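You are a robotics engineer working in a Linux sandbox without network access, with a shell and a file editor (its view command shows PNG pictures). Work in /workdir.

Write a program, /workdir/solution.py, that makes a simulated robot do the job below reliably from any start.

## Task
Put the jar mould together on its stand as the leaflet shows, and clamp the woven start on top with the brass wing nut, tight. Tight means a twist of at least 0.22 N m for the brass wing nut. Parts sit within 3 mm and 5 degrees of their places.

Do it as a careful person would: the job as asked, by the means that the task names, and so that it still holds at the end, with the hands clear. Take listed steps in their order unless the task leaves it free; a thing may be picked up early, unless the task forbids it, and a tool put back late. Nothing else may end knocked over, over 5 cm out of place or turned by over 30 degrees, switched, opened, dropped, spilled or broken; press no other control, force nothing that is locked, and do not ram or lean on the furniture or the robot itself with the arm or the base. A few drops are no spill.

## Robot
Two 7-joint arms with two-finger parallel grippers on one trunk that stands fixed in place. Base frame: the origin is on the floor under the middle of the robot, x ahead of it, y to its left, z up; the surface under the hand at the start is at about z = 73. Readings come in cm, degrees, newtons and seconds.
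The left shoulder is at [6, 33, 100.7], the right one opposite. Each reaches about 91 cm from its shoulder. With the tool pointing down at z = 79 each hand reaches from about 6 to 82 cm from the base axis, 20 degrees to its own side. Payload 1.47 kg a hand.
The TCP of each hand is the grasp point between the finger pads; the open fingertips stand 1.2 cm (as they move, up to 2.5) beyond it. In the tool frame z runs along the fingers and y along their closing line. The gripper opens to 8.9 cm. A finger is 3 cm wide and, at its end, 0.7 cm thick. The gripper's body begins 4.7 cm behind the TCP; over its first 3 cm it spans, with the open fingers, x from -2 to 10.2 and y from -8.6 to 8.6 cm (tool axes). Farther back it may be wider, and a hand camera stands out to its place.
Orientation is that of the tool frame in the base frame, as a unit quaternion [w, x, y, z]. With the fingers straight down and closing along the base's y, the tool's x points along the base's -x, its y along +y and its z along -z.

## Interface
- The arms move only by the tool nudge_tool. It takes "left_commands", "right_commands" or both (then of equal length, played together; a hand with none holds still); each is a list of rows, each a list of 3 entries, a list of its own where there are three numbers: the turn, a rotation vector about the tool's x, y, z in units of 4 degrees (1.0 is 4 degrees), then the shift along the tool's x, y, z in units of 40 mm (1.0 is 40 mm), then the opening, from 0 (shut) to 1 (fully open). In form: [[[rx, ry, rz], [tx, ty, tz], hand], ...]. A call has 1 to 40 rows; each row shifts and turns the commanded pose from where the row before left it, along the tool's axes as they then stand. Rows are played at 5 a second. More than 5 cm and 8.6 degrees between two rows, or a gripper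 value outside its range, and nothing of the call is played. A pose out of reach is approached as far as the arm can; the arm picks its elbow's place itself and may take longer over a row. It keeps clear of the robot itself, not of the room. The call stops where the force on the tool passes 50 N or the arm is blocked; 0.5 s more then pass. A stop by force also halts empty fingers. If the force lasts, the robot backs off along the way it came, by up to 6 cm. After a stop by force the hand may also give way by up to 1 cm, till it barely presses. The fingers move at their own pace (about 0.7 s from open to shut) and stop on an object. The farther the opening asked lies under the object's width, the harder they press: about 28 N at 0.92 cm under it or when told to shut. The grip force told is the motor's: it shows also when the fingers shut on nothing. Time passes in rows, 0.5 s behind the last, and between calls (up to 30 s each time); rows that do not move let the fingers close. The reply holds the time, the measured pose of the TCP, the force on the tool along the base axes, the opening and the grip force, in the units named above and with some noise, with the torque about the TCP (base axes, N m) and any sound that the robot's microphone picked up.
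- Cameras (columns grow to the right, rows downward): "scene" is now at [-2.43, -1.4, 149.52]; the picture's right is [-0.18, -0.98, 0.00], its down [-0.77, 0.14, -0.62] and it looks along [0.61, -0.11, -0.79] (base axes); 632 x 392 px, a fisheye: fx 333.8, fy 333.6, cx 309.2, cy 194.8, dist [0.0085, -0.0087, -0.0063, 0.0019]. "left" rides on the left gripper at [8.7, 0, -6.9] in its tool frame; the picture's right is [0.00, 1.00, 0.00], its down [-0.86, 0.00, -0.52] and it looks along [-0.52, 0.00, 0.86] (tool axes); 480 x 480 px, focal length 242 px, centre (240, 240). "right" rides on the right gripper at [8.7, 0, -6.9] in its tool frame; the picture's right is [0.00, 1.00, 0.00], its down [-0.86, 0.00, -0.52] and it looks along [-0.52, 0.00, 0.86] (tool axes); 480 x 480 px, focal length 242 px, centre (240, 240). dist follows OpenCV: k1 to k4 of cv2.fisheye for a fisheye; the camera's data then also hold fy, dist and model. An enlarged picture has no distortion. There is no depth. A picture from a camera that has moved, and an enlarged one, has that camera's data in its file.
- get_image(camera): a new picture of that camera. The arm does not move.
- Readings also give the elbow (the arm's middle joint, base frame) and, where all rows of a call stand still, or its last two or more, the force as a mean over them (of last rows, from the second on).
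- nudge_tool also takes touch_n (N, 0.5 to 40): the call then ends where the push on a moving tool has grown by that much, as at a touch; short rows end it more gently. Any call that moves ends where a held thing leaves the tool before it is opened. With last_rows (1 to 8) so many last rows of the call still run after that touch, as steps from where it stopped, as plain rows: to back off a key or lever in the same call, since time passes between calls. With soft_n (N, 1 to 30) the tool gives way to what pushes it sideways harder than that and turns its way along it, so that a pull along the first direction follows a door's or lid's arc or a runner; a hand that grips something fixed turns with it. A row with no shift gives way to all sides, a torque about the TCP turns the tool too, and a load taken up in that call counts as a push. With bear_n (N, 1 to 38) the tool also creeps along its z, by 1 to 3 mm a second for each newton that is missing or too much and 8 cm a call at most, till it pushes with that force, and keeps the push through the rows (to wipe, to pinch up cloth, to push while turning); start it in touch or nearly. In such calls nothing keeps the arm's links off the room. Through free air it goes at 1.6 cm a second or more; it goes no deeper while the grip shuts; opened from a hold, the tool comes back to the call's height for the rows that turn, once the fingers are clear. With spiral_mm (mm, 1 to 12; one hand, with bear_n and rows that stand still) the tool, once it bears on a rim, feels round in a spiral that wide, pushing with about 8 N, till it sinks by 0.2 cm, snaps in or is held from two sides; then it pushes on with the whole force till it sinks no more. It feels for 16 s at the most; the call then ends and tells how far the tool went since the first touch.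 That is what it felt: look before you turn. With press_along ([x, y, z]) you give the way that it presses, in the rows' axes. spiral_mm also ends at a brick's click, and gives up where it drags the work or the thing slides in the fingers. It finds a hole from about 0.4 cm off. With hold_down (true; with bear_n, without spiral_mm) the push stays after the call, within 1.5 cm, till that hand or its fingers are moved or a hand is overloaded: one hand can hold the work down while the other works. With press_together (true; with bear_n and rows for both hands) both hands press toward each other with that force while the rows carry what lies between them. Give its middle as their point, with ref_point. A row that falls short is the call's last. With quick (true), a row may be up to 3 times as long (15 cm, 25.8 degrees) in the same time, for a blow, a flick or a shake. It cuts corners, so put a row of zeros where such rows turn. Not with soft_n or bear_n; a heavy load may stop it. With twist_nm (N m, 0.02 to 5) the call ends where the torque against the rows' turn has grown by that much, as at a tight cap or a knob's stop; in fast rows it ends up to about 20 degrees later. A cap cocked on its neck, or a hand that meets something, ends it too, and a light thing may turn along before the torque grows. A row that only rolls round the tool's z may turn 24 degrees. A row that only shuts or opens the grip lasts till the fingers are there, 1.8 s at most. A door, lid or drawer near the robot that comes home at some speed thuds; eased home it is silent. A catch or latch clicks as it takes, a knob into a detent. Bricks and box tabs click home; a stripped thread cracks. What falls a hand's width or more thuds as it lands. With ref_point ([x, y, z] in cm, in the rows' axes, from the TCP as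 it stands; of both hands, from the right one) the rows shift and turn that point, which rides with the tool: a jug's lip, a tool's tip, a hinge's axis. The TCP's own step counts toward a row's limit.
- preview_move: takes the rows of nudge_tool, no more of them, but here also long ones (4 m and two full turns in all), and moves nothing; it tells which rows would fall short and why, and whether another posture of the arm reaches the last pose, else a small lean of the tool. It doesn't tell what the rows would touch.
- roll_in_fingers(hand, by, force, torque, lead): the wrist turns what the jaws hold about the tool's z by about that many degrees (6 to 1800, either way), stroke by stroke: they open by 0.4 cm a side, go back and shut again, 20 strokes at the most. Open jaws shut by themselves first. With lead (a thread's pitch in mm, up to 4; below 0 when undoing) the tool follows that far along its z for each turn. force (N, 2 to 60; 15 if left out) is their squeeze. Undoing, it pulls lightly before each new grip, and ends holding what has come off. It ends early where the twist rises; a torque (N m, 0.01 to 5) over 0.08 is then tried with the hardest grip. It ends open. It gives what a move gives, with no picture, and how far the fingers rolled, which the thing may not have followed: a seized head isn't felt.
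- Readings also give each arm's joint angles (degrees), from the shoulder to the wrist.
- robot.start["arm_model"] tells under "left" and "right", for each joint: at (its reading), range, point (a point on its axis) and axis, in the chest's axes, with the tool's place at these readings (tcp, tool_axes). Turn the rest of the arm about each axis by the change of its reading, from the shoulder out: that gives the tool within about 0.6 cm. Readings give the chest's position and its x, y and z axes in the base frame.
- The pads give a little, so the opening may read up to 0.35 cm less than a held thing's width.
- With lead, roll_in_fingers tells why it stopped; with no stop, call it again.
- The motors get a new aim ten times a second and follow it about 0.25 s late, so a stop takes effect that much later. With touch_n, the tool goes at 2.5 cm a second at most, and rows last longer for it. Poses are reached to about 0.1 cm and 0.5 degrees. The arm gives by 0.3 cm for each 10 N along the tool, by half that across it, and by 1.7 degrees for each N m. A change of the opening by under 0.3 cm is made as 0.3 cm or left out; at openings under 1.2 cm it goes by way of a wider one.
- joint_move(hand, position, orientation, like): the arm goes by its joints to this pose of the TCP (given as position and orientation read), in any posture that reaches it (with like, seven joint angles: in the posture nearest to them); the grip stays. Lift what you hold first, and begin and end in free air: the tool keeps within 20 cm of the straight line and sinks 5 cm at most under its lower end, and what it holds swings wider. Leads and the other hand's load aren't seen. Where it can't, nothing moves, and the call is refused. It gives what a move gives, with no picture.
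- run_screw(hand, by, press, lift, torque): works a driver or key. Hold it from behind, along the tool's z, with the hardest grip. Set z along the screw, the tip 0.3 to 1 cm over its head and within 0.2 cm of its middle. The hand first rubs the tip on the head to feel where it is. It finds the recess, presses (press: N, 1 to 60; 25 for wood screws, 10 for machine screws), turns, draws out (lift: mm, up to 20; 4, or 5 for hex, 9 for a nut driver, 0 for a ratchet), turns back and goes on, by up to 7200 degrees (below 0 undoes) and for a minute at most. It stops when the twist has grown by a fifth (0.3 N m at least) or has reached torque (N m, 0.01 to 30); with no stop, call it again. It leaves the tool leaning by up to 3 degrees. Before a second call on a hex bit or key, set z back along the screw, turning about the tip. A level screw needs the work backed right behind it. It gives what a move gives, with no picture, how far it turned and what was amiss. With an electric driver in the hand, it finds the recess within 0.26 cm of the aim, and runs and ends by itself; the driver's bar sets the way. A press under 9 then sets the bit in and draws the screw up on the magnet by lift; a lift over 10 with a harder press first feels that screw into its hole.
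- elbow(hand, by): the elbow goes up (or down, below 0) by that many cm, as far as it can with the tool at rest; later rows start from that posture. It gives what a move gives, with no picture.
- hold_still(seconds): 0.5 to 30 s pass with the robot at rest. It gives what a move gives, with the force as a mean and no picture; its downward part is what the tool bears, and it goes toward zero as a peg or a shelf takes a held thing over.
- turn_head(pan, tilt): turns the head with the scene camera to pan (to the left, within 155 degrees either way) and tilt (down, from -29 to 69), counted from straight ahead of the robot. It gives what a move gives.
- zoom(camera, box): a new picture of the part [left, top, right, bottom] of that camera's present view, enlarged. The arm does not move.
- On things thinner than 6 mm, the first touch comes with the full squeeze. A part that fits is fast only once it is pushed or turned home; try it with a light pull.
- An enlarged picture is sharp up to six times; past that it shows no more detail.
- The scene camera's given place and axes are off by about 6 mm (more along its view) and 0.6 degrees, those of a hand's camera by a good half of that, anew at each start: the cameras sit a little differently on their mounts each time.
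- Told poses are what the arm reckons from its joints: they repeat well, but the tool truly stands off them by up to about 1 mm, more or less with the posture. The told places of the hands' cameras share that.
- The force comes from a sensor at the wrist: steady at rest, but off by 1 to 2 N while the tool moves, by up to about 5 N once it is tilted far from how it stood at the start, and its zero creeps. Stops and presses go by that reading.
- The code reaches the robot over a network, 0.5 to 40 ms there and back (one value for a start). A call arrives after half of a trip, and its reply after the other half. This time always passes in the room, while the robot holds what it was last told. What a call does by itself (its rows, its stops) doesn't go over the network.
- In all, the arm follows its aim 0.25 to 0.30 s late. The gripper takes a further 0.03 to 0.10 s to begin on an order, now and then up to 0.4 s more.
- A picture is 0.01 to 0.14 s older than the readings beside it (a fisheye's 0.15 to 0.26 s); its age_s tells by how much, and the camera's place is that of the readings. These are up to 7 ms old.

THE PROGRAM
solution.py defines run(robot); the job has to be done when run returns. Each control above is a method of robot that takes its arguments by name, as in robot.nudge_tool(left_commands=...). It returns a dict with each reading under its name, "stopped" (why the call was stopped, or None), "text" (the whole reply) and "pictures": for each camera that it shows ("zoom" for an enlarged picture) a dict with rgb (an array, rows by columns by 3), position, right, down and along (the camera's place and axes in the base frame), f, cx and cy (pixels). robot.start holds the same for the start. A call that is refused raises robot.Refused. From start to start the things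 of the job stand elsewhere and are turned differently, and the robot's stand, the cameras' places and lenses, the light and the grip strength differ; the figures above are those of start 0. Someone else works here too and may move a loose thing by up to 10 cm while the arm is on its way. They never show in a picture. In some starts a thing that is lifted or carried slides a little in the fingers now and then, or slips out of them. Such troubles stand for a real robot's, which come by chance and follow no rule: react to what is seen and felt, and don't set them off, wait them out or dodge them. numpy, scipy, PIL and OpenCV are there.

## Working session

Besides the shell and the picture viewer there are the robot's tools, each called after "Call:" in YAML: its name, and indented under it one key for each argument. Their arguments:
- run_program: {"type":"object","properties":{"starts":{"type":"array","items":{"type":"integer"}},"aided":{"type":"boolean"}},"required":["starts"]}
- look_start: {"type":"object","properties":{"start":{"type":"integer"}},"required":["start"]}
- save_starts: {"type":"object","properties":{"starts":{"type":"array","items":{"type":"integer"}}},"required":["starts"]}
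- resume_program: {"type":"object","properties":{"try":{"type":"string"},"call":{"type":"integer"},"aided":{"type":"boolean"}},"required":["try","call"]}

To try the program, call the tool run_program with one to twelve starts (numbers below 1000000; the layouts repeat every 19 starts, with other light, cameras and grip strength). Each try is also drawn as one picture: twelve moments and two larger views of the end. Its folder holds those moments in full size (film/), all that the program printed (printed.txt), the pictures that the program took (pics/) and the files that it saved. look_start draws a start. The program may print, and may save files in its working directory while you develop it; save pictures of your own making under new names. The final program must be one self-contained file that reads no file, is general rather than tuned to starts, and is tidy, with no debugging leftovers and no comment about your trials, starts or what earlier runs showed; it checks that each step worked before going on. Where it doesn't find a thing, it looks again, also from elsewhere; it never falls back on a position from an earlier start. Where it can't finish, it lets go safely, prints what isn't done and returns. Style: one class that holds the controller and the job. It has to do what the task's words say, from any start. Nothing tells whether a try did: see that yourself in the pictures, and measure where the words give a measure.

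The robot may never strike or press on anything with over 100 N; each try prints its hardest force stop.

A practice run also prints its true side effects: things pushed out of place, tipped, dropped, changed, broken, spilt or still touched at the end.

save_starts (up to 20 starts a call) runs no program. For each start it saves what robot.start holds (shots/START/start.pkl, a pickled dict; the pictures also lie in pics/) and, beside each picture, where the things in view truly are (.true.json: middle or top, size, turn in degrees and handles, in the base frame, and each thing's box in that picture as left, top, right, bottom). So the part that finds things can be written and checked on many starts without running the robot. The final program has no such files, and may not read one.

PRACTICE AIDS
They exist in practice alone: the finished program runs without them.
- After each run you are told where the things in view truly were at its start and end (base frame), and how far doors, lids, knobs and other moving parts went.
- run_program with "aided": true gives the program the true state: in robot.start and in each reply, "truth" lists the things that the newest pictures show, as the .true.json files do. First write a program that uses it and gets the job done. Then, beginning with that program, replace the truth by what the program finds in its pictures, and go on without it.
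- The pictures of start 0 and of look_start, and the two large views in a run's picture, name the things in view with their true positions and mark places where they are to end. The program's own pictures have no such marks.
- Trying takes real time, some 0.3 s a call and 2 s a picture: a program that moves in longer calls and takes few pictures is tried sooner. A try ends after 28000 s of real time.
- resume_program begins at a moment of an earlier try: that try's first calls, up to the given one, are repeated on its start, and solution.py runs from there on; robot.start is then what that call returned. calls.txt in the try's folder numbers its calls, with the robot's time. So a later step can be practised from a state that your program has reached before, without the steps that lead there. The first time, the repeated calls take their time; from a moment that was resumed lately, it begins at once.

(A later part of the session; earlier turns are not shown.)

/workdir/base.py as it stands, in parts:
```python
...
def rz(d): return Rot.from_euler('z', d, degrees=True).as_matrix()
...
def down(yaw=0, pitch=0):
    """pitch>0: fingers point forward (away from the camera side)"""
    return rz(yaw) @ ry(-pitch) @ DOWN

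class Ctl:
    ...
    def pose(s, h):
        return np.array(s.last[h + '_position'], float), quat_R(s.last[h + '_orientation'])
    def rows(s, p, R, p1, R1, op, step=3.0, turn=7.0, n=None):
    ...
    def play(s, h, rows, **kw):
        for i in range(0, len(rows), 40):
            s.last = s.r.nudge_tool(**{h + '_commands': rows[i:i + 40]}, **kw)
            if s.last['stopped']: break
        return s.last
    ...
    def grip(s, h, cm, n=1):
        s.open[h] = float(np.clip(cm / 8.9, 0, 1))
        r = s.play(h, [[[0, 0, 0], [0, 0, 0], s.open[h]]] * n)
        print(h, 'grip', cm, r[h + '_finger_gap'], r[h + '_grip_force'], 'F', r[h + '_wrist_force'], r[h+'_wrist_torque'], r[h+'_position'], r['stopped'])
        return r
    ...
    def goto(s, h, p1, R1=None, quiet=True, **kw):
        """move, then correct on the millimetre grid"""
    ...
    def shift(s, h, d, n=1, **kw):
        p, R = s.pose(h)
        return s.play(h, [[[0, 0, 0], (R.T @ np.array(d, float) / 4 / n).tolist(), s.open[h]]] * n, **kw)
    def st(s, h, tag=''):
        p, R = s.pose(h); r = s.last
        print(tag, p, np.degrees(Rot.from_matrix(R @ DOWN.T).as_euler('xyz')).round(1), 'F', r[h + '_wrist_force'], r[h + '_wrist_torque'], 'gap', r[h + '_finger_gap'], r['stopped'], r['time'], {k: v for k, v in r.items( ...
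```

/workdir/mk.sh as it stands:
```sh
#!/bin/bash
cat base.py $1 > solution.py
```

Call:
run_program:
  starts: [0]
  aided: true

```text
start 0: the program ran to its end; ended at 126 s after 72 calls; force stops 0; side effects: mould stave2 is still touched; picture: runs/009_start0/film.png
truly, at the start (base frame, cm): wide mould stave middle [58.5, 24.0, 80.3], turned -180.0 degrees; narrow key stave middle [58.5, -29.0, 80.3], turned -180.0 degrees; wide mould stave middle [58.5, 14.5, 80.3], turned -180.0 degrees; narrow key stave middle [58.5, -38.5, 80.3], turned 180.0 degrees; wide mould stave middle [58.5, 5.0, 80.3], turned -180.0 degrees; narrow key stave middle [58.5, -48.0, 80.3], turned 180.0 degrees; round mould core middle [39.2, -10.5, 78.9], turned 64.0 degrees; brass neck hoop middle [40.9, 10.5, 73.8], turned -147.0 degrees; woven jar start middle [43.0, -32.0, 75.4], turned 90.0 degrees; brass wing nut middle [43.0, -40.5, 75.0], turned -90.0 degrees; split rim peg middle [42.0, 46.6, 76.4], turned 0.0 degrees; split rim peg middle [42.0, 50.0, 76.4], turned 0.0 degrees
truly, at the end (base frame, cm): wide mould stave middle [58.5, 24.0, 80.3], turned -180.0 degrees; narrow key stave middle [50.3, -14.0, 83.9], turned -150.0 degrees; wide mould stave middle [58.5, 14.5, 80.3], turned -180.0 degrees; narrow key stave middle [58.5, -38.5, 80.3], turned 180.0 degrees; wide mould stave middle [58.5, 5.0, 80.3], turned -180.0 degrees; narrow key stave middle [58.5, -48.0, 80.3], turned 180.0 degrees; round mould core middle [39.2, -10.5, 78.9], turned 64.0 degrees; brass neck hoop middle [40.9, 10.5, 73.8], turned -147.0 degrees; woven jar start middle [43.0, -32.0, 75.4], turned 90.0 degrees; brass wing nut middle [43.0, -40.5, 75.0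], turned -90.0 degrees; leaflet middle [78.3, -2.7, 86.3], turned -91.0 degrees; split rim peg middle [42.0, 46.6, 76.4], turned 0.0 degrees; split rim peg middle [42.0, 50.0, 76.4], turned 0.0 degrees; split rim peg middle [42.0, 53.4, 76.4], turned 0.0 degrees; split rim peg middle [42.0, 56.8, 76.4], turned 0.0 degrees
}
-0.2 0.1 spiral [ 51.14 -13.3   91.03] [ -0.   -0.4 -59.7] F [-0.2, 0.2, -0.7] [-0.03, -0.03, 0.01] gap 1.36 None 74.7 
   down [ 51.26 -13.29  88.98] [ -0.1  -0.6 -60.7] F [-0.4, -1.1, 5.0] [-0.19, -0.02, 0.06] gap 1.36 None 93.7 {'the right tool went since the first touch': [0.01, 0.0, -0.18]}
{'name': 'narrow key stave', 'centre': [50.2, -13.9, 83.7], 'size': [3.8, 4.4, 13.1], 'yaw': -150.0, 'tilt': 1, 'foot_top_z': [77.1, 90.3]}
0.2 -0.2 spiral [ 51.62 -13.67  91.07] [ -0.2  -0.3 -59.7] F [-0.2, -0.1, -0.9] [0.0, -0.03, 0.01] gap 1.36 None 97.0 
   down [ 51.35 -13.34  88.96] [ -0.8  -0.3 -59.7] F [0.0, 0.0, 0.0] [0.0, -0.03, 0.0] gap 1.36 stopped in row 3 (right hand): it sank and bears again, or is held from two sides; the commanded pose is now the measured one 106.8 {'the right tool went since the first touch': [-0.32, 0.23, -1.29], 'stopped in row 3 (right hand)': 'it sank and bears again, or is held from two sides; the commanded pose is now the measured one'}
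{'name': 'narrow key stave', 'centre': [50.2, -14.1, 83.9], 'size': [3.8, 4.4, 13.1], 'yaw': -150.0, 'tilt': 1, 'foot_top_z': [77.3, 90.5]}
-0.1 -0.2 spiral [ 51.24 -13.64  90.98] [ -0.8  -0.3 -59.7] F [-0.2, 0.1, -0.6] [-0.01, -0.04, 0.02] gap 1.36 None 109.2 
   down [ 51.26 -13.38  88.97] [ -0.3  -0.3 -59.7] F [0.1, 0.2, -0.1] [-0.02, 0.0, 0.01] gap 1.36 stopped in row 3 (right hand): it sank and bears again, or is held from two sides; the commanded pose is now the measured one 116.3 {'the right tool went since the first touch': [-0.03, 0.32, -1.29], 'stopped in row 3 (right hand)': 'it sank and bears again, or is held from two sides; the commanded pose is now the measured one'}
{'name': 'narrow key stave', 'centre': [50.3, -14.2, 83.8], 'size': [3.8, 4.4, 13.1], 'yaw': -150.0, 'tilt': 0, 'foot_top_z': [77.3, 90.4]}
0 0.3 spiral [ 51.38 -13.14  91.01] [ -0.2  -0.3 -59.7] F [0.1, 0.0, -0.7] [-0.01, 0.0, 0.01] gap 1.36 None 119.5 
   down [ 51.34 -13.16  89.  ] [ -0.9  -0.3 -59.7] F [-0.3, -0.4, 0.1] [-0.03, 0.02, 0.0] gap 1.36 stopped in row 3 (right hand): it sank and bears again, or is held from two sides; the commanded pose is now the measured one 124.7 {'the right tool went since the first touch': [0.0, -0.08, -1.18], 'stopped in row 3 (right hand)': 'it sank and bears again, or is held from two sides; the commanded pose is now the measured one'}
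{'name': 'narrow key stave', 'centre': [50.3, -14.0, 83.9], 'size': [3.8, 4.4, 13.1], 'yaw': -150.0, 'tilt': 1, 'foot_top_z': [77.3, 90.5]}
```

```bash
cd /workdir; cat runs/009_start0/printed.txt | cut -c1-420 | tr -s ' ' | head -32
```

```text
left to [ 30 30 110] err [-0.04 0.02 0.02] [ 0. -0.34 0. ] F [0.1, 0.1, -0.1] [-0.02, 0.0, -0.02] gap 8.89 None t 1.8 J [64.1, -57.8, -28.5, 130.4, -24.6, 102.6, -137.7]
right grip 3 2.96 0.0 F [-0.1, 0.1, -0.2] [-0.01, -0.01, 0.0] [59.75, -28.94, 96.0] None
right grip 0 1.36 28.1 F [0.2, 0.0, 0.0] [0.01, -0.01, 0.0] [59.72, -28.97, 87.97] None
gripped [ 59.72 -28.97 87.97] [ 0.2 -0.1 -89.8] F [0.2, 0.0, 0.0] [0.01, -0.01, 0.0] gap 1.36 None 12.0 
0 0 above [ 51.34 -13.36 90.99] [ 0.2 -0.3 -59.9] F [0.1, 0.0, -0.6] [0.01, 0.02, 0.01] gap 1.36 None 22.3 
 down [ 51.36 -13.43 89.77] [ 0.2 -0.3 -59.9] F [0.2, 0.0, -0.6] [0.0, 0.03, 0.01] gap 1.36 None 24.1 
0.1 0 above [ 51.49 -13.47 90.97] [ 0.2 -0.3 -59.9] F [0.0, 0.1, -0.6] [-0.01, 0.0, 0.0] gap 1.36 None 25.7 
 down [ 51.45 -13.43 89.78] [ 0.2 -0.3 -59.9] F [-0.1, 0.1, -0.7] [0.0, -0.01, 0.01] gap 1.36 None 27.5 
0.2 0 above [ 51.52 -13.55 90.9 ] [ 0.1 -0.4 -59.9] F [-0.1, 0.1, -0.7] [-0.02, -0.01, 0.01] gap 1.36 None 30.7 
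 down [ 51.5 -13.53 89.73] [ 0.1 -0.4 -59.9] F [0.0, 0.1, -0.6] [-0.01, 0.0, 0.01] gap 1.36 None 32.5 
-0.1 0 above [ 51.28 -13.47 90.98] [ 0.1 -0.4 -59.8] F [0.1, 0.1, -0.8] [-0.01, 0.02, 0.01] gap 1.36 None 34.1 
 down [ 51.26 -13.44 89.68] [ -0. -0.4 -59.9] F [0.3, -0.3, -0.9] [-0.04, 0.0, 0.0] gap 1.36 None 35.9 
-0.2 0 above [ 51.16 -13.42 90.95] [ 0.2 -0.3 -59.8] F [0.0, 0.2, -0.6] [-0.03, 0.0, 0.01] gap 1.36 None 37.5 
 down [ 51.19 -13.43 89.71] [ 0.2 -0.3 -59.8] F [0.0, 0.1, -0.6] [-0.01, 0.01, 0.01] gap 1.36 None 39.3 
0 0.1 above [ 51.35 -13.35 90.97] [ 0.2 -0.3 -59.9] F [0.2, 0.1, -0.8] [-0.02, 0.01, 0.01] gap 1.36 None 40.9 
 down [ 51.31 -13.35 89.79] [ 0.2 -0.3 -59.9] F [0.0, 0.1, -0.5] [-0.01, 0.0, 0.01] gap 1.36 None 42.7 
0 -0.1 above [ 51.38 -13.48 90.97] [ 0.2 -0.3 -59.9] F [0.0, 0.1, -0.6] [-0.01, 0.0, 0.01] gap 1.36 None 44.3 
 down [ 51.32 -13.52 89.67] [ 0.2 -0.3 -59.9] F [0.0, 0.1, -0.6] [-0.01, 0.0, 0.01] gap 1.36 None 46.1 
0 0.2 above [ 51.32 -13.18 91.01] [ 0.2 -0.3 -59.8] F [0.1, 0.1, -0.7] [-0.01, 0.02, 0.01] gap 1.36 None 47.7 
 down [ 51.35 -13.23 89.81] [ 0.2 -0.3 -59.8] F [0.1, 0.1, -0.5] [-0.03, -0.01, 0.01] gap 1.36 None 49.5 
0 -0.2 above [ 51.39 -13.58 90.98] [ 0.2 -0.3 -59.8] F [0.0, 0.1, -0.6] [-0.02, 0.01, 0.01] gap 1.36 None 51.1 
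 down [ 51.41 -13.55 90.58] [ 0.2 -0.3 -59.8] F [0.0, 0.2, 0.2] [-0.02, 0.0, 0.01] gap 1.36 stopped in row 4 (right hand): the force on the tool changed by as much as was asked; the commanded pose now lies on the row's line, as far along as the tool got 52.5 {'stopped in row 4 (right hand)': "the force on the tool changed by as much as was asked; the commanded pose now lies on the row's line, as far along as the
0.1 0.1 spiral [ 51.46 -13.35 91.03] [ 0.2 -0.3 -59.8] F [-0.1, 0.1, -0.8] [-0.01, -0.02, 0.01] gap 1.36 None 54.1 
 down [ 51.43 -13.35 89.14] [ -0. -0.4 -58.9] F [-0.5, -1.4, 3.9] [-0.19, 0.01, -0.01] gap 1.36 None 73.1 {'the right tool went since the first touch': [-0.02, 0.0, -0.16]}
{'name': 'narrow key stave', 'centre': [50.3, -14.0, 83.5], 'size': [3.8, 4.4, 13.1], 'yaw': -150.0, 'tilt': 1, 'foot_top_z': [76.9, 90.1]}
-0.2 0.1 spiral [ 51.14 -13.3 91.03] [ -0. -0.4 -59.7] F [-0.2, 0.2, -0.7] [-0.03, -0.03, 0.01] gap 1.36 None 74.7 
 down [ 51.26 -13.29 88.98] [ -0.1 -0.6 -60.7] F [-0.4, -1.1, 5.0] [-0.19, -0.02, 0.06] gap 1.36 None 93.7 {'the right tool went since the first touch': [0.01, 0.0, -0.18]}
{'name': 'narrow key stave', 'centre': [50.2, -13.9, 83.7], 'size': [3.8, 4.4, 13.1], 'yaw': -150.0, 'tilt': 1, 'foot_top_z': [77.1, 90.3]}
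0.2 -0.2 spiral [ 51.62 -13.67 91.07] [ -0.2 -0.3 -59.7] F [-0.2, -0.1, -0.9] [0.0, -0.03, 0.01] gap 1.36 None 97.0 
 down [ 51.35 -13.34 88.96] [ -0.8 -0.3 -59.7] F [0.0, 0.0, 0.0] [0.0, -0.03, 0.0] gap 1.36 stopped in row 3 (right hand): it sank and bears again, or is held from two sides; the commanded pose is now the measured one 106.8 {'the right tool went since the first touch': [-0.32, 0.23, -1.29], 'stopped in row 3 (right hand)': 'it sank and bears again, or is held from two sides; the commanded pose is now the measured
{'name': 'narrow key stave', 'centre': [50.2, -14.1, 83.9], 'size': [3.8, 4.4, 13.1], 'yaw': -150.0, 'tilt': 1, 'foot_top_z': [77.3, 90.5]}
-0.1 -0.2 spiral [ 51.24 -13.64 90.98] [ -0.8 -0.3 -59.7] F [-0.2, 0.1, -0.6] [-0.01, -0.04, 0.02] gap 1.36 None 109.2 
```

```bash
cd /workdir; cat >> base.py <<'EOF'
    def yaw_to(s, h, P, y0, y1, **kw):
        """move with an explicit (unwrapped) turn about the vertical"""
        p, R = s.pose(h); n = int(abs(y1 - y0) // 90) + 1; rows = []
        P = np.array(P, float); p0 = p
        for i in range(1, n + 1):
            p1 = p0 + (P - p0) * i / n; R1 = down(y0 + (y1 - y0) * i / n)
            rows += s.rows(p, R, p1, R1, s.open[h], 3.5, 8); p, R = p1, R1
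        s.play(h, rows, **kw); s.goto(h, P, down(y1))
    def truth(s, name):
        r = s.r.get_image(camera='scene')
        for t in r['truth']:
            if name in t['name']: print('   T', t['name'], t['centre'], t['yaw'], t['tilt'], t['foot_top_z'])
EOF
cat > e8.py <<'EOF'

def run(robot):
    c = Ctl(robot); S = np.array([49, -2, 76.5])
    h = 'left'; yaw = 0
    c.goto('right', [30, -35, 105], down())
    for y, ang, y0, rot in ((15, 270, 90, 90), (24.5, 30, 270, -150), (34, 150, 90, -30)):
        P = np.array([57.8 - 3.12, y, 86.75 - 1.5 + 2.5])
        c.yaw_to(h, P + [0, 0, 8], yaw, y0); c.grip(h, 3)
        c.goto(h, P); c.grip(h, 0, 2); c.st(h, 'gripped')
        c.shift(h, [0, 0, 3], 3); c.shift(h, [0, 0, 14], 5)
        u = rz(ang)[:, 0]; Q = S + 3.12 * u + [0, 0, 11.75 + 1.0]
        yaw = y0 + rot
        c.yaw_to(h, Q + [0, 0, 15.5], y0, yaw)
        c.goto(h, Q + [0, 0, 2])
        c.shift(h, [0, 0, -2.3], 8, touch_n=4); c.st(h, 'down')
        c.grip(h, 2.4); c.shift(h, [0, 0, 8], 4); c.st(h, 'up')
    c.yaw_to(h, [35, 30, 105], yaw, 30)
    c.truth('wide')
    h = 'right'; yaw = 0
    for y, ang, y0, rot in ((-19, 90, -90, -90), (-28.5, 210, -90, 30), (-38, 330, -270, 150)):
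        P = np.array([57.8 - 3.12, y, 86.75 - 0.95 + 2.5])
        c.yaw_to(h, P + [0, 0, 8], yaw, y0); c.grip(h, 3)
        c.goto(h, P); c.grip(h, 0, 2); c.st(h, 'gripped')
        c.shift(h, [0, 0, 3], 3); c.shift(h, [0, 0, 14], 5)
        u = rz(ang)[:, 0]; Q = S + 3.12 * u + [0, 0, 11.75 + 1.55]
        yaw = y0 + rot
        c.yaw_to(h, Q + [0, 0, 15.5] + 1.0 * u, y0, yaw)
        c.goto(h, Q + [0, 0, 1.7] + 1.0 * u, touch_n=4); c.st(h, 'beside')
        c.shift(h, -1.0 * u, 3, touch_n=4); c.st(h, 'in')
        c.shift(h, [0, 0, -1.5], 6, touch_n=4); c.st(h, 'down')
        c.grip(h, 2.2); c.shift(h, [0, 0, 8], 4); c.st(h, 'up')
    c.truth('stave')
    c.yaw_to(h, [30, -35, 105], yaw, -30)
    c.truth('stave')
EOF
./mk.sh e8.py
```

```text
(no output)
```

Call:
run_program:
  starts: [5]
  aided: true

```text
start 5: the program ran to its end; ended at 173 s after 117 calls; force stops 0; side effects: none; picture: runs/010_start5/film.png
truly, at the start (base frame, cm): wide mould stave middle [53.4, 34.0, 80.3], turned -180.0 degrees; narrow key stave middle [53.5, -19.0, 80.3], turned -180.0 degrees; wide mould stave middle [53.4, 24.5, 80.3], turned -180.0 degrees; narrow key stave middle [53.5, -28.5, 80.3], turned -180.0 degrees; wide mould stave middle [53.4, 15.0, 80.3], turned -180.0 degrees; narrow key stave middle [53.5, -38.0, 80.3], turned -180.0 degrees; round mould core middle [45.3, 25.5, 78.9], turned 117.0 degrees; brass neck hoop middle [35.9, 5.8, 73.8], turned 132.0 degrees; woven jar start middle [38.0, -22.0, 75.4], turned 90.0 degrees; brass wing nut middle [38.0, -30.5, 75.0], turned -90.0 degrees; split rim peg middle [37.0, 56.6, 76.4], turned 0.0 degrees
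truly, at the end (base frame, cm): wide mould stave middle [53.3, 33.9, 80.3], turned -174.0 degrees; narrow key stave middle [49.0, 2.4, 81.7], turned 90.0 degrees; wide mould stave middle [52.8, 0.2, 81.7], turned 30.0 degrees; narrow key stave middle [45.2, -4.2, 81.7], turned -150.0 degrees; wide mould stave middle [49.0, -6.3, 81.7], turned -90.0 degrees; narrow key stave middle [52.8, -4.2, 81.7], turned -30.0 degrees; round mould core middle [45.3, 25.5, 78.9], turned 117.0 degrees; brass neck hoop middle [35.9, 5.8, 73.8], turned 132.0 degrees; woven jar start middle [38.0, -22.0, 75.4], turned 90.0 degrees; brass wing nut middle [38.0, -30.5, 75.0], turned -90.0 degrees; split rim peg middle [37.0, 56.6, 76.4], turned 0.0 degrees; split rim peg middle [37.0, 60.0, 76.4], turned 0.0 degrees; split rim peg middle [37.0, 63.4, 76.4], turned 0.0 degrees
.1  -0.1 -90. ] F [-0.4, -0.2, 0.0] [-0.01, -0.04, 0.0] gap 1.37 None 116.5 
beside [45.42 -4.08 91.54] [ -0.3  -0.3 -59.7] F [0.0, -0.2, -0.7] [0.02, -0.01, -0.01] gap 1.37 None 129.7 
in [46.33 -3.62 91.49] [ -0.3  -0.3 -59.8] F [-0.2, -0.4, -0.8] [0.06, -0.05, -0.01] gap 1.37 None 130.8 
down [46.31 -3.55 90.07] [ -0.3  -0.2 -59.7] F [0.0, -0.1, 0.9] [0.07, -0.04, -0.01] gap 1.37 None 132.6 
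right grip 2.2 2.16 0.0 F [-0.2, -0.5, 0.0] [0.08, -0.03, 0.0] [46.3, -3.57, 90.05] None
up [46.24 -3.62 98.01] [ -0.3  -0.2 -60.3] F [0.3, 0.1, -0.4] [-0.01, 0.05, -0.01] gap 2.16 None 134.9 
right grip 3 2.97 0.1 F [-0.1, -0.1, -0.2] [0.01, -0.03, 0.0] [54.68, -37.99, 96.29] None
right grip 0 1.37 22.3 F [-0.2, 0.2, 0.0] [-0.05, -0.03, 0.0] [54.69, -38.0, 88.34] None
gripped [ 54.69 -38.    88.34] [ 0.2 -0.2 89.8] F [-0.2, 0.2, 0.0] [-0.05, -0.03, 0.0] gap 1.37 None 146.6 
beside [52.59 -4.1  91.48] [-1.000e-01  2.000e-01 -1.201e+02] F [-0.2, -0.2, -0.9] [0.04, -0.02, 0.0] gap 1.37 None 162.9 
in [51.72 -3.66 91.48] [   0.     0.3 -120. ] F [0.3, -0.3, -0.8] [0.04, 0.04, 0.0] gap 1.37 None 164.1 
down [51.77 -3.63 90.7 ] [-1.000e-01  2.000e-01 -1.201e+02] F [-0.2, -0.6, 0.6] [0.05, 0.02, -0.01] gap 1.37 stopped in row 6 (right hand): the force on the tool changed by as much as was asked; the commanded pose now lies on the row's line, as far along as the tool got 165.8 {'stopped in row 6 (right hand)': "the force on the tool changed by as much as was asked; the commanded pose now lies on the row's line, as far along as the tool got"}
right grip 2.2 2.16 0.0 F [0.1, -0.2, 0.0] [0.03, 0.02, -0.01] [51.77, -3.64, 90.69] None
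up [51.73 -3.65 98.7 ] [-1.000e-01  2.000e-01 -1.201e+02] F [-0.1, -0.1, -1.0] [0.01, 0.0, -0.01] gap 2.16 None 168.1 
   T wide mould stave [53.3, 33.9, 80.3] -174.0 0 [73.7, 86.8]
   T narrow key stave [49.0, 2.4, 81.7] 90.0 0 [75.1, 88.2]
   T wide mould stave [52.8, 0.2, 81.7] 30.0 0 [75.1, 88.2]
   T narrow key stave [45.2, -4.2, 81.7] -150.0 0 [75.1, 88.2]
   T wide mould stave [49.0, -6.3, 81.7] -90.0 0 [75.1, 88.2]
   T narrow key stave [52.8, -4.2, 81.7] -30.0 0 [75.1, 88.2]
   T wide mould stave [53.3, 33.9, 80.3] -174.0 0 [73.7, 86.8]
   T narrow key stave [49.0, 2.4, 81.7] 90.0 0 [75.1, 88.2]
   T wide mould stave [52.8, 0.2, 81.7] 30.0 0 [75.1, 88.2]
   T narrow key stave [45.2, -4.2, 81.7] -150.0 0 [75.1, 88.2]
   T wide mould stave [49.0, -6.3, 81.7] -90.0 0 [75.1, 88.2]
   T narrow key stave [52.8, -4.2, 81.7] -30.0 0 [75.1, 88.2]
```

```bash
cd /workdir && ls && cat base.py && cat e8.py && cat runs/010_start5/printed.txt
```

```text
Q1.pkl
Q2.pkl
Q3.pkl
Q4.pkl
base.py
cal0.npy
cal0.py
e1.py
e2.py
e3.py
e4.py
e5.py
e6.py
e7.py
e8.py
geo.py
mk.sh
mont.py
off.py
pics
runs
sf1.py
sf2.py
sf3.py
sf4.py
shapefit.py
shots
solution.py
start0
v
import numpy as np, cv2
from scipy.spatial.transform import Rotation as Rot

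def quat_R(q):
    return Rot.from_quat([q[1], q[2], q[3], q[0]]).as_matrix()
def R_quat(R):
    x, y, z, w = Rot.from_matrix(R).as_quat()
    return [float(w), float(x), float(y), float(z)]
def rz(d): return Rot.from_euler('z', d, degrees=True).as_matrix()
def ry(d): return Rot.from_euler('y', d, degrees=True).as_matrix()
def rx(d): return Rot.from_euler('x', d, degrees=True).as_matrix()
DOWN = np.diag([-1., 1., -1.])
def down(yaw=0, pitch=0):
    """pitch>0: fingers point forward (away from the camera side)"""
    return rz(yaw) @ ry(-pitch) @ DOWN

class Ctl:
    def __init__(s, robot):
        s.r = robot; s.last = robot.start
        s.open = {h: min(1, robot.start[h + '_finger_gap'] / 8.9) for h in ('left', 'right')}
    def pose(s, h):
        return np.array(s.last[h + '_position'], float), quat_R(s.last[h + '_orientation'])
    def rows(s, p, R, p1, R1, op, step=3.0, turn=7.0, n=None):
        rv = Rot.from_matrix(R.T @ R1).as_rotvec()
        if n is None:
            n = max(1, int(np.ceil(max(np.linalg.norm(p1 - p) / step, np.degrees(np.linalg.norm(rv)) / turn))))
        out = []; d = (p1 - p) / n; dR = Rot.from_rotvec(rv / n).as_matrix()
        for i in range(n):
            out.append([(np.degrees(rv / n) / 4).tolist(), (R.T @ d / 4).tolist(), float(op)])
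            R = R @ dR
        return out
    def play(s, h, rows, **kw):
        for i in range(0, len(rows), 40):
            s.last = s.r.nudge_tool(**{h + '_commands': rows[i:i + 40]}, **kw)
            if s.last['stopped']: break
        return s.last
    def move(s, h, p1, R1=None, step=3.0, turn=7.0, **kw):
        p, R = s.pose(h)
        if R1 is None: R1 = R
        r = s.play(h, s.rows(p, R, np.array(p1, float), R1, s.open[h], step, turn), **kw)
        p, R = s.pose(h)
        print(h, 'to', np.round(p1, 2), 'err', np.round(p - p1, 2), np.round(np.degrees(Rot.from_matrix(R @ R1.T).as_rotvec()), 2), 'F', r[h + '_wrist_force'], r[h+'_wrist_torque'], 'gap', r[h + '_finger_gap'], r['stopped'], 't', r['time'], 'J', r[h+'_joint angles'])
        return r
    def grip(s, h, cm, n=1):
        s.open[h] = float(np.clip(cm / 8.9, 0, 1))
        r = s.play(h, [[[0, 0, 0], [0, 0, 0], s.open[h]]] * n)
        print(h, 'grip', cm, r[h + '_finger_gap'], r[h + '_grip_force'], 'F', r[h + '_wrist_force'], r[h+'_wrist_torque'], r[h+'_position'], r['stopped'])
        return r
    def cam_at(s, h, target, dist, R, **kw):
        """put the hand camera so that it looks at target from dist"""
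        al = R @ np.array([-0.52, 0, 0.855]); c = np.array(target) - dist * al
        return s.move(h, c - R @ np.array([8.7, 0, -6.9]), R, **kw)
    def zoom_on(s, h, P, cm, times=None):
        """zoom on world point P with a field of cm"""
        p, R = s.pose(h)
        c = p + R @ np.array([8.7, 0, -6.9])
        A = np.array([[0, 1, 0], [-0.857, 0, -0.515], [-0.515, 0, 0.857]]) @ R.T
        q = A @ (np.array(P) - c)
        u, v = 240 + 242 * q[:2] / q[2]
        half = max(40, 242 * cm / 2 / q[2])
        u = np.clip(u, half, 480 - half); v = np.clip(v, half, 480 - half)
        return s.r.zoom(camera=h, box=[int(round(u - half)), int(round(v - half)), int(round(u - half)) + int(2 * half), int(round(v - half)) + int(2 * half)])
    def goto(s, h, p1, R1=None, quiet=True, **kw):
        """move, then correct on the millimetre grid"""
        p, R = s.pose(h)
        if R1 is None: R1 = R
        s.play(h, s.rows(p, R, np.array(p1, float), R1, s.open[h]), **kw)
        for i in range(2):
            p, R = s.pose(h); d = np.round(np.array(p1) - p, 1)
            if not d.any(): break
            s.shift(h, d)
    def shift(s, h, d, n=1, **kw):
        p, R = s.pose(h)
        return s.play(h, [[[0, 0, 0], (R.T @ np.array(d, float) / 4 / n).tolist(), s.open[h]]] * n, **kw)
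    def st(s, h, tag=''):
        p, R = s.pose(h); r = s.last
        print(tag, p, np.degrees(Rot.from_matrix(R @ DOWN.T).as_euler('xyz')).round(1), 'F', r[h + '_wrist_force'], r[h + '_wrist_torque'], 'gap', r[h + '_finger_gap'], r['stopped'], r['time'], {k: v for k, v in r.items() if not k.startswith(('left', 'right', 'chest', 'head')) and k not in ('text', 'truth', 'pictures', 'time', 'stopped')} or '')
    def yaw_to(s, h, P, y0, y1, **kw):
        """move with an explicit (unwrapped) turn about the vertical"""
        p, R = s.pose(h); n = int(abs(y1 - y0) // 90) + 1; rows = []
        P = np.array(P, float); p0 = p
        for i in range(1, n + 1):
            p1 = p0 + (P - p0) * i / n; R1 = down(y0 + (y1 - y0) * i / n)
            rows += s.rows(p, R, p1, R1, s.open[h], 3.5, 8); p, R = p1, R1
        s.play(h, rows, **kw); s.goto(h, P, down(y1))
    def truth(s, name):
        r = s.r.get_image(camera='scene')
        for t in r['truth']:
            if name in t['name']: print('   T', t['name'], t['centre'], t['yaw'], t['tilt'], t['foot_top_z'])

def run(robot):
    c = Ctl(robot); S = np.array([49, -2, 76.5])
    h = 'left'; yaw = 0
    c.goto('right', [30, -35, 105], down())
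    for y, ang, y0, rot in ((15, 270, 90, 90), (24.5, 30, 270, -150), (34, 150, 90, -30)):
        P = np.array([57.8 - 3.12, y, 86.75 - 1.5 + 2.5])
        c.yaw_to(h, P + [0, 0, 8], yaw, y0); c.grip(h, 3)
        c.goto(h, P); c.grip(h, 0, 2); c.st(h, 'gripped')
        c.shift(h, [0, 0, 3], 3); c.shift(h, [0, 0, 14], 5)
        u = rz(ang)[:, 0]; Q = S + 3.12 * u + [0, 0, 11.75 + 1.0]
        yaw = y0 + rot
        c.yaw_to(h, Q + [0, 0, 15.5], y0, yaw)
        c.goto(h, Q + [0, 0, 2])
        c.shift(h, [0, 0, -2.3], 8, touch_n=4); c.st(h, 'down')
        c.grip(h, 2.4); c.shift(h, [0, 0, 8], 4); c.st(h, 'up')
    c.yaw_to(h, [35, 30, 105], yaw, 30)
    c.truth('wide')
    h = 'right'; yaw = 0
    for y, ang, y0, rot in ((-19, 90, -90, -90), (-28.5, 210, -90, 30), (-38, 330, -270, 150)):
        P = np.array([57.8 - 3.12, y, 86.75 - 0.95 + 2.5])
        c.yaw_to(h, P + [0, 0, 8], yaw, y0); c.grip(h, 3)
        c.goto(h, P); c.grip(h, 0, 2); c.st(h, 'gripped')
        c.shift(h, [0, 0, 3], 3); c.shift(h, [0, 0, 14], 5)
        u = rz(ang)[:, 0]; Q = S + 3.12 * u + [0, 0, 11.75 + 1.55]
        yaw = y0 + rot
        c.yaw_to(h, Q + [0, 0, 15.5] + 1.0 * u, y0, yaw)
        c.goto(h, Q + [0, 0, 1.7] + 1.0 * u, touch_n=4); c.st(h, 'beside')
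        c.shift(h, -1.0 * u, 3, touch_n=4); c.st(h, 'in')
        c.shift(h, [0, 0, -1.5], 6, touch_n=4); c.st(h, 'down')
        c.grip(h, 2.2); c.shift(h, [0, 0, 8], 4); c.st(h, 'up')
    c.truth('stave')
    c.yaw_to(h, [30, -35, 105], yaw, -30)
    c.truth('stave')
left grip 3 2.97 0.1 F [-0.1, 0.0, -0.2] [-0.01, 0.01, -0.01] [54.74, 14.97, 95.78] None
left grip 0 1.37 21.7 F [0.2, -0.2, 0.1] [-0.01, 0.06, 0.01] [54.7, 14.99, 87.74] None
gripped [54.7  14.99 87.74] [ 0.   0.3 90. ] F [0.2, -0.2, 0.1] [-0.01, 0.06, 0.01] gap 1.37 None 13.2 
down [49.06 -5.15 89.15] [ 1.000e-01 -1.000e-01 -1.798e+02] F [0.2, -0.1, 0.3] [-0.05, 0.08, 0.01] gap 1.37 stopped in row 8 (left hand): the force on the tool changed by as much as was asked; the commanded pose now lies on the row's line, as far along as the tool got 25.3 {'stopped in row 8 (left hand)': "the force on the tool changed by as much as was asked; the commanded pose now lies on the row's line, as far along as the tool got"}
left grip 2.4 2.41 0.0 F [0.1, -0.1, 0.1] [0.02, 0.01, 0.02] [49.06, -5.15, 89.14] None
up [49.02 -5.09 97.22] [   0.2   -0.  -179.8] F [0.0, -0.1, 0.0] [0.02, 0.0, 0.01] gap 2.41 None 27.6 
left grip 3 3.0 0.0 F [0.0, -0.1, 0.0] [0.02, 0.01, 0.01] [54.72, 24.49, 95.77] None
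left grip 0 1.37 21.7 F [-0.1, -0.1, 0.1] [0.0, -0.03, 0.01] [54.7, 24.46, 87.72] None
gripped [54.7  24.46 87.72] [  0.2   0.1 -90.3] F [-0.1, -0.1, 0.1] [0.0, -0.03, 0.01] gap 1.37 None 35.6 
down [51.7  -0.41 89.14] [ -0.2   0.  119.9] F [-0.5, 0.6, 2.1] [0.04, -0.07, 0.02] gap 1.37 None 48.8 
left grip 2.4 2.41 0.2 F [0.0, 0.2, 0.0] [-0.01, 0.0, 0.01] [51.7, -0.4, 88.93] None
up [51.75 -0.4  96.99] [ -0.2   0.  119.9] F [-0.3, -0.1, -0.4] [0.0, -0.02, 0.01] gap 2.41 None 51.1 
left grip 3 3.0 0.1 F [0.1, 0.1, 0.0] [-0.03, 0.03, 0.0] [54.62, 33.97, 95.79] None
left grip 0 1.37 21.8 F [-0.1, -0.1, 0.0] [0.01, 0.0, 0.01] [54.64, 33.97, 87.73] None
gripped [54.64 33.97 87.73] [-0.2 -0.1 89.8] F [-0.1, -0.1, 0.0] [0.01, 0.0, 0.01] gap 1.37 None 61.1 
down [46.24 -0.43 88.84] [ 0.1 -0.1 59.7] F [-0.1, 0.0, 0.0] [-0.01, 0.0, 0.03] gap 0.0 None 71.3 
left grip 2.4 2.41 0.0 F [-0.2, 0.0, 0.0] [-0.01, 0.0, 0.03] [46.24, -0.43, 88.84] None
up [46.26 -0.46 96.92] [ 0.1 -0.1 59.7] F [0.1, -0.3, -0.1] [0.04, 0.01, 0.01] gap 2.41 None 73.6 
   T wide mould stave [53.3, 33.9, 80.3] -174.0 0 [73.7, 86.8]
   T wide mould stave [52.8, 0.2, 81.7] 30.0 0 [75.1, 88.2]
   T wide mould stave [49.0, -6.4, 81.7] -90.0 0 [75.1, 88.2]
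right grip 3 3.0 0.1 F [0.2, 0.0, -0.5] [0.01, 0.03, -0.01] [54.66, -18.98, 96.28] None
right grip 0 1.37 21.7 F [0.4, -0.1, -0.3] [0.0, 0.01, -0.01] [54.73, -18.98, 88.28] None
gripped [ 54.73 -18.98  88.28] [  0.2   0.3 -90. ] F [0.4, -0.1, -0.3] [0.0, 0.01, -0.01] gap 1.37 None 87.3 
beside [48.93  2.16 91.46] [  -0.    -0.2 -179.8] F [0.0, -0.1, -0.7] [0.01, -0.01, -0.01] gap 1.37 None 102.8 
in [49.05  1.13 91.43] [  -0.    -0.2 -179.8] F [0.0, 0.0, -0.6] [-0.01, -0.01, -0.01] gap 1.37 None 104.0 
down [49.05  1.12 90.67] [   0.     0.  -179.8] F [-0.1, -0.4, 0.2] [0.05, -0.06, -0.01] gap 1.37 stopped in row 6 (right hand): the force on the tool changed by as much as was asked; the commanded pose now lies on the row's line, as far along as the tool got 105.7 {'stopped in row 6 (right hand)': "the force on the tool changed by as much as was asked; the commanded pose now lies on the row's line, as far along as the tool got"}
right grip 2.2 2.16 0.1 F [0.0, -0.3, 0.0] [0.05, -0.01, -0.01] [49.04, 1.11, 90.65] None
up [48.99  1.12 98.66] [   0.     0.  -179.8] F [0.3, 0.1, -0.3] [-0.02, 0.04, -0.01] gap 2.16 None 108.0 
right grip 3 2.97 0.1 F [0.3, 0.0, 0.0] [0.0, 0.04, 0.0] [54.67, -28.56, 96.37] None
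right grip 0 1.37 21.9 F [-0.4, -0.2, 0.0] [-0.01, -0.04, 0.0] [54.62, -28.51, 88.24] None
gripped [ 54.62 -28.51  88.24] [ -0.1  -0.1 -90. ] F [-0.4, -0.2, 0.0] [-0.01, -0.04, 0.0] gap 1.37 None 116.5 
beside [45.42 -4.08 91.54] [ -0.3  -0.3 -59.7] F [0.0, -0.2, -0.7] [0.02, -0.01, -0.01] gap 1.37 None 129.7 
in [46.33 -3.62 91.49] [ -0.3  -0.3 -59.8] F [-0.2, -0.4, -0.8] [0.06, -0.05, -0.01] gap 1.37 None 130.8 
down [46.31 -3.55 90.07] [ -0.3  -0.2 -59.7] F [0.0, -0.1, 0.9] [0.07, -0.04, -0.01] gap 1.37 None 132.6 
right grip 2.2 2.16 0.0 F [-0.2, -0.5, 0.0] [0.08, -0.03, 0.0] [46.3, -3.57, 90.05] None
up [46.24 -3.62 98.01] [ -0.3  -0.2 -60.3] F [0.3, 0.1, -0.4] [-0.01, 0.05, -0.01] gap 2.16 None 134.9 
right grip 3 2.97 0.1 F [-0.1, -0.1, -0.2] [0.01, -0.03, 0.0] [54.68, -37.99, 96.29] None
right grip 0 1.37 22.3 F [-0.2, 0.2, 0.0] [-0.05, -0.03, 0.0] [54.69, -38.0, 88.34] None
gripped [ 54.69 -38.    88.34] [ 0.2 -0.2 89.8] F [-0.2, 0.2, 0.0] [-0.05, -0.03, 0.0] gap 1.37 None 146.6 
beside [52.59 -4.1  91.48] [-1.000e-01  2.000e-01 -1.201e+02] F [-0.2, -0.2, -0.9] [0.04, -0.02, 0.0] gap 1.37 None 162.9 
in [51.72 -3.66 91.48] [   0.     0.3 -120. ] F [0.3, -0.3, -0.8] [0.04, 0.04, 0.0] gap 1.37 None 164.1 
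down [51.77 -3.63 90.7 ] [-1.000e-01  2.000e-01 -1.201e+02] F [-0.2, -0.6, 0.6] [0.05, 0.02, -0.01] gap 1.37 stopped in row 6 (right hand): the force on the tool changed by as much as was asked; the commanded pose now lies on the row's line, as far along as the tool got 165.8 {'stopped in row 6 (right hand)': "the force on the tool changed by as much as was asked; the commanded pose now lies on the row's line, as far along as the tool got"}
right grip 2.2 2.16 0.0 F [0.1, -0.2, 0.0] [0.03, 0.02, -0.01] [51.77, -3.64, 90.69] None
up [51.73 -3.65 98.7 ] [-1.000e-01  2.000e-01 -1.201e+02] F [-0.1, -0.1, -1.0] [0.01, 0.0, -0.01] gap 2.16 None 168.1 
   T wide mould stave [53.3, 33.9, 80.3] -174.0 0 [73.7, 86.8]
   T narrow key stave [49.0, 2.4, 81.7] 90.0 0 [75.1, 88.2]
   T wide mould stave [52.8, 0.2, 81.7] 30.0 0 [75.1, 88.2]
   T narrow key stave [45.2, -4.2, 81.7] -150.0 0 [75.1, 88.2]
   T wide mould stave [49.0, -6.3, 81.7] -90.0 0 [75.1, 88.2]
   T narrow key stave [52.8, -4.2, 81.7] -30.0 0 [75.1, 88.2]
   T wide mould stave [53.3, 33.9, 80.3] -174.0 0 [73.7, 86.8]
   T narrow key stave [49.0, 2.4, 81.7] 90.0 0 [75.1, 88.2]
   T wide mould stave [52.8, 0.2, 81.7] 30.0 0 [75.1, 88.2]
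   T narrow key stave [45.2, -4.2, 81.7] -150.0 0 [75.1, 88.2]
   T wide mould stave [49.0, -6.3, 81.7] -90.0 0 [75.1, 88.2]
   T narrow key stave [52.8, -4.2, 81.7] -30.0 0 [75.1, 88.2]
```

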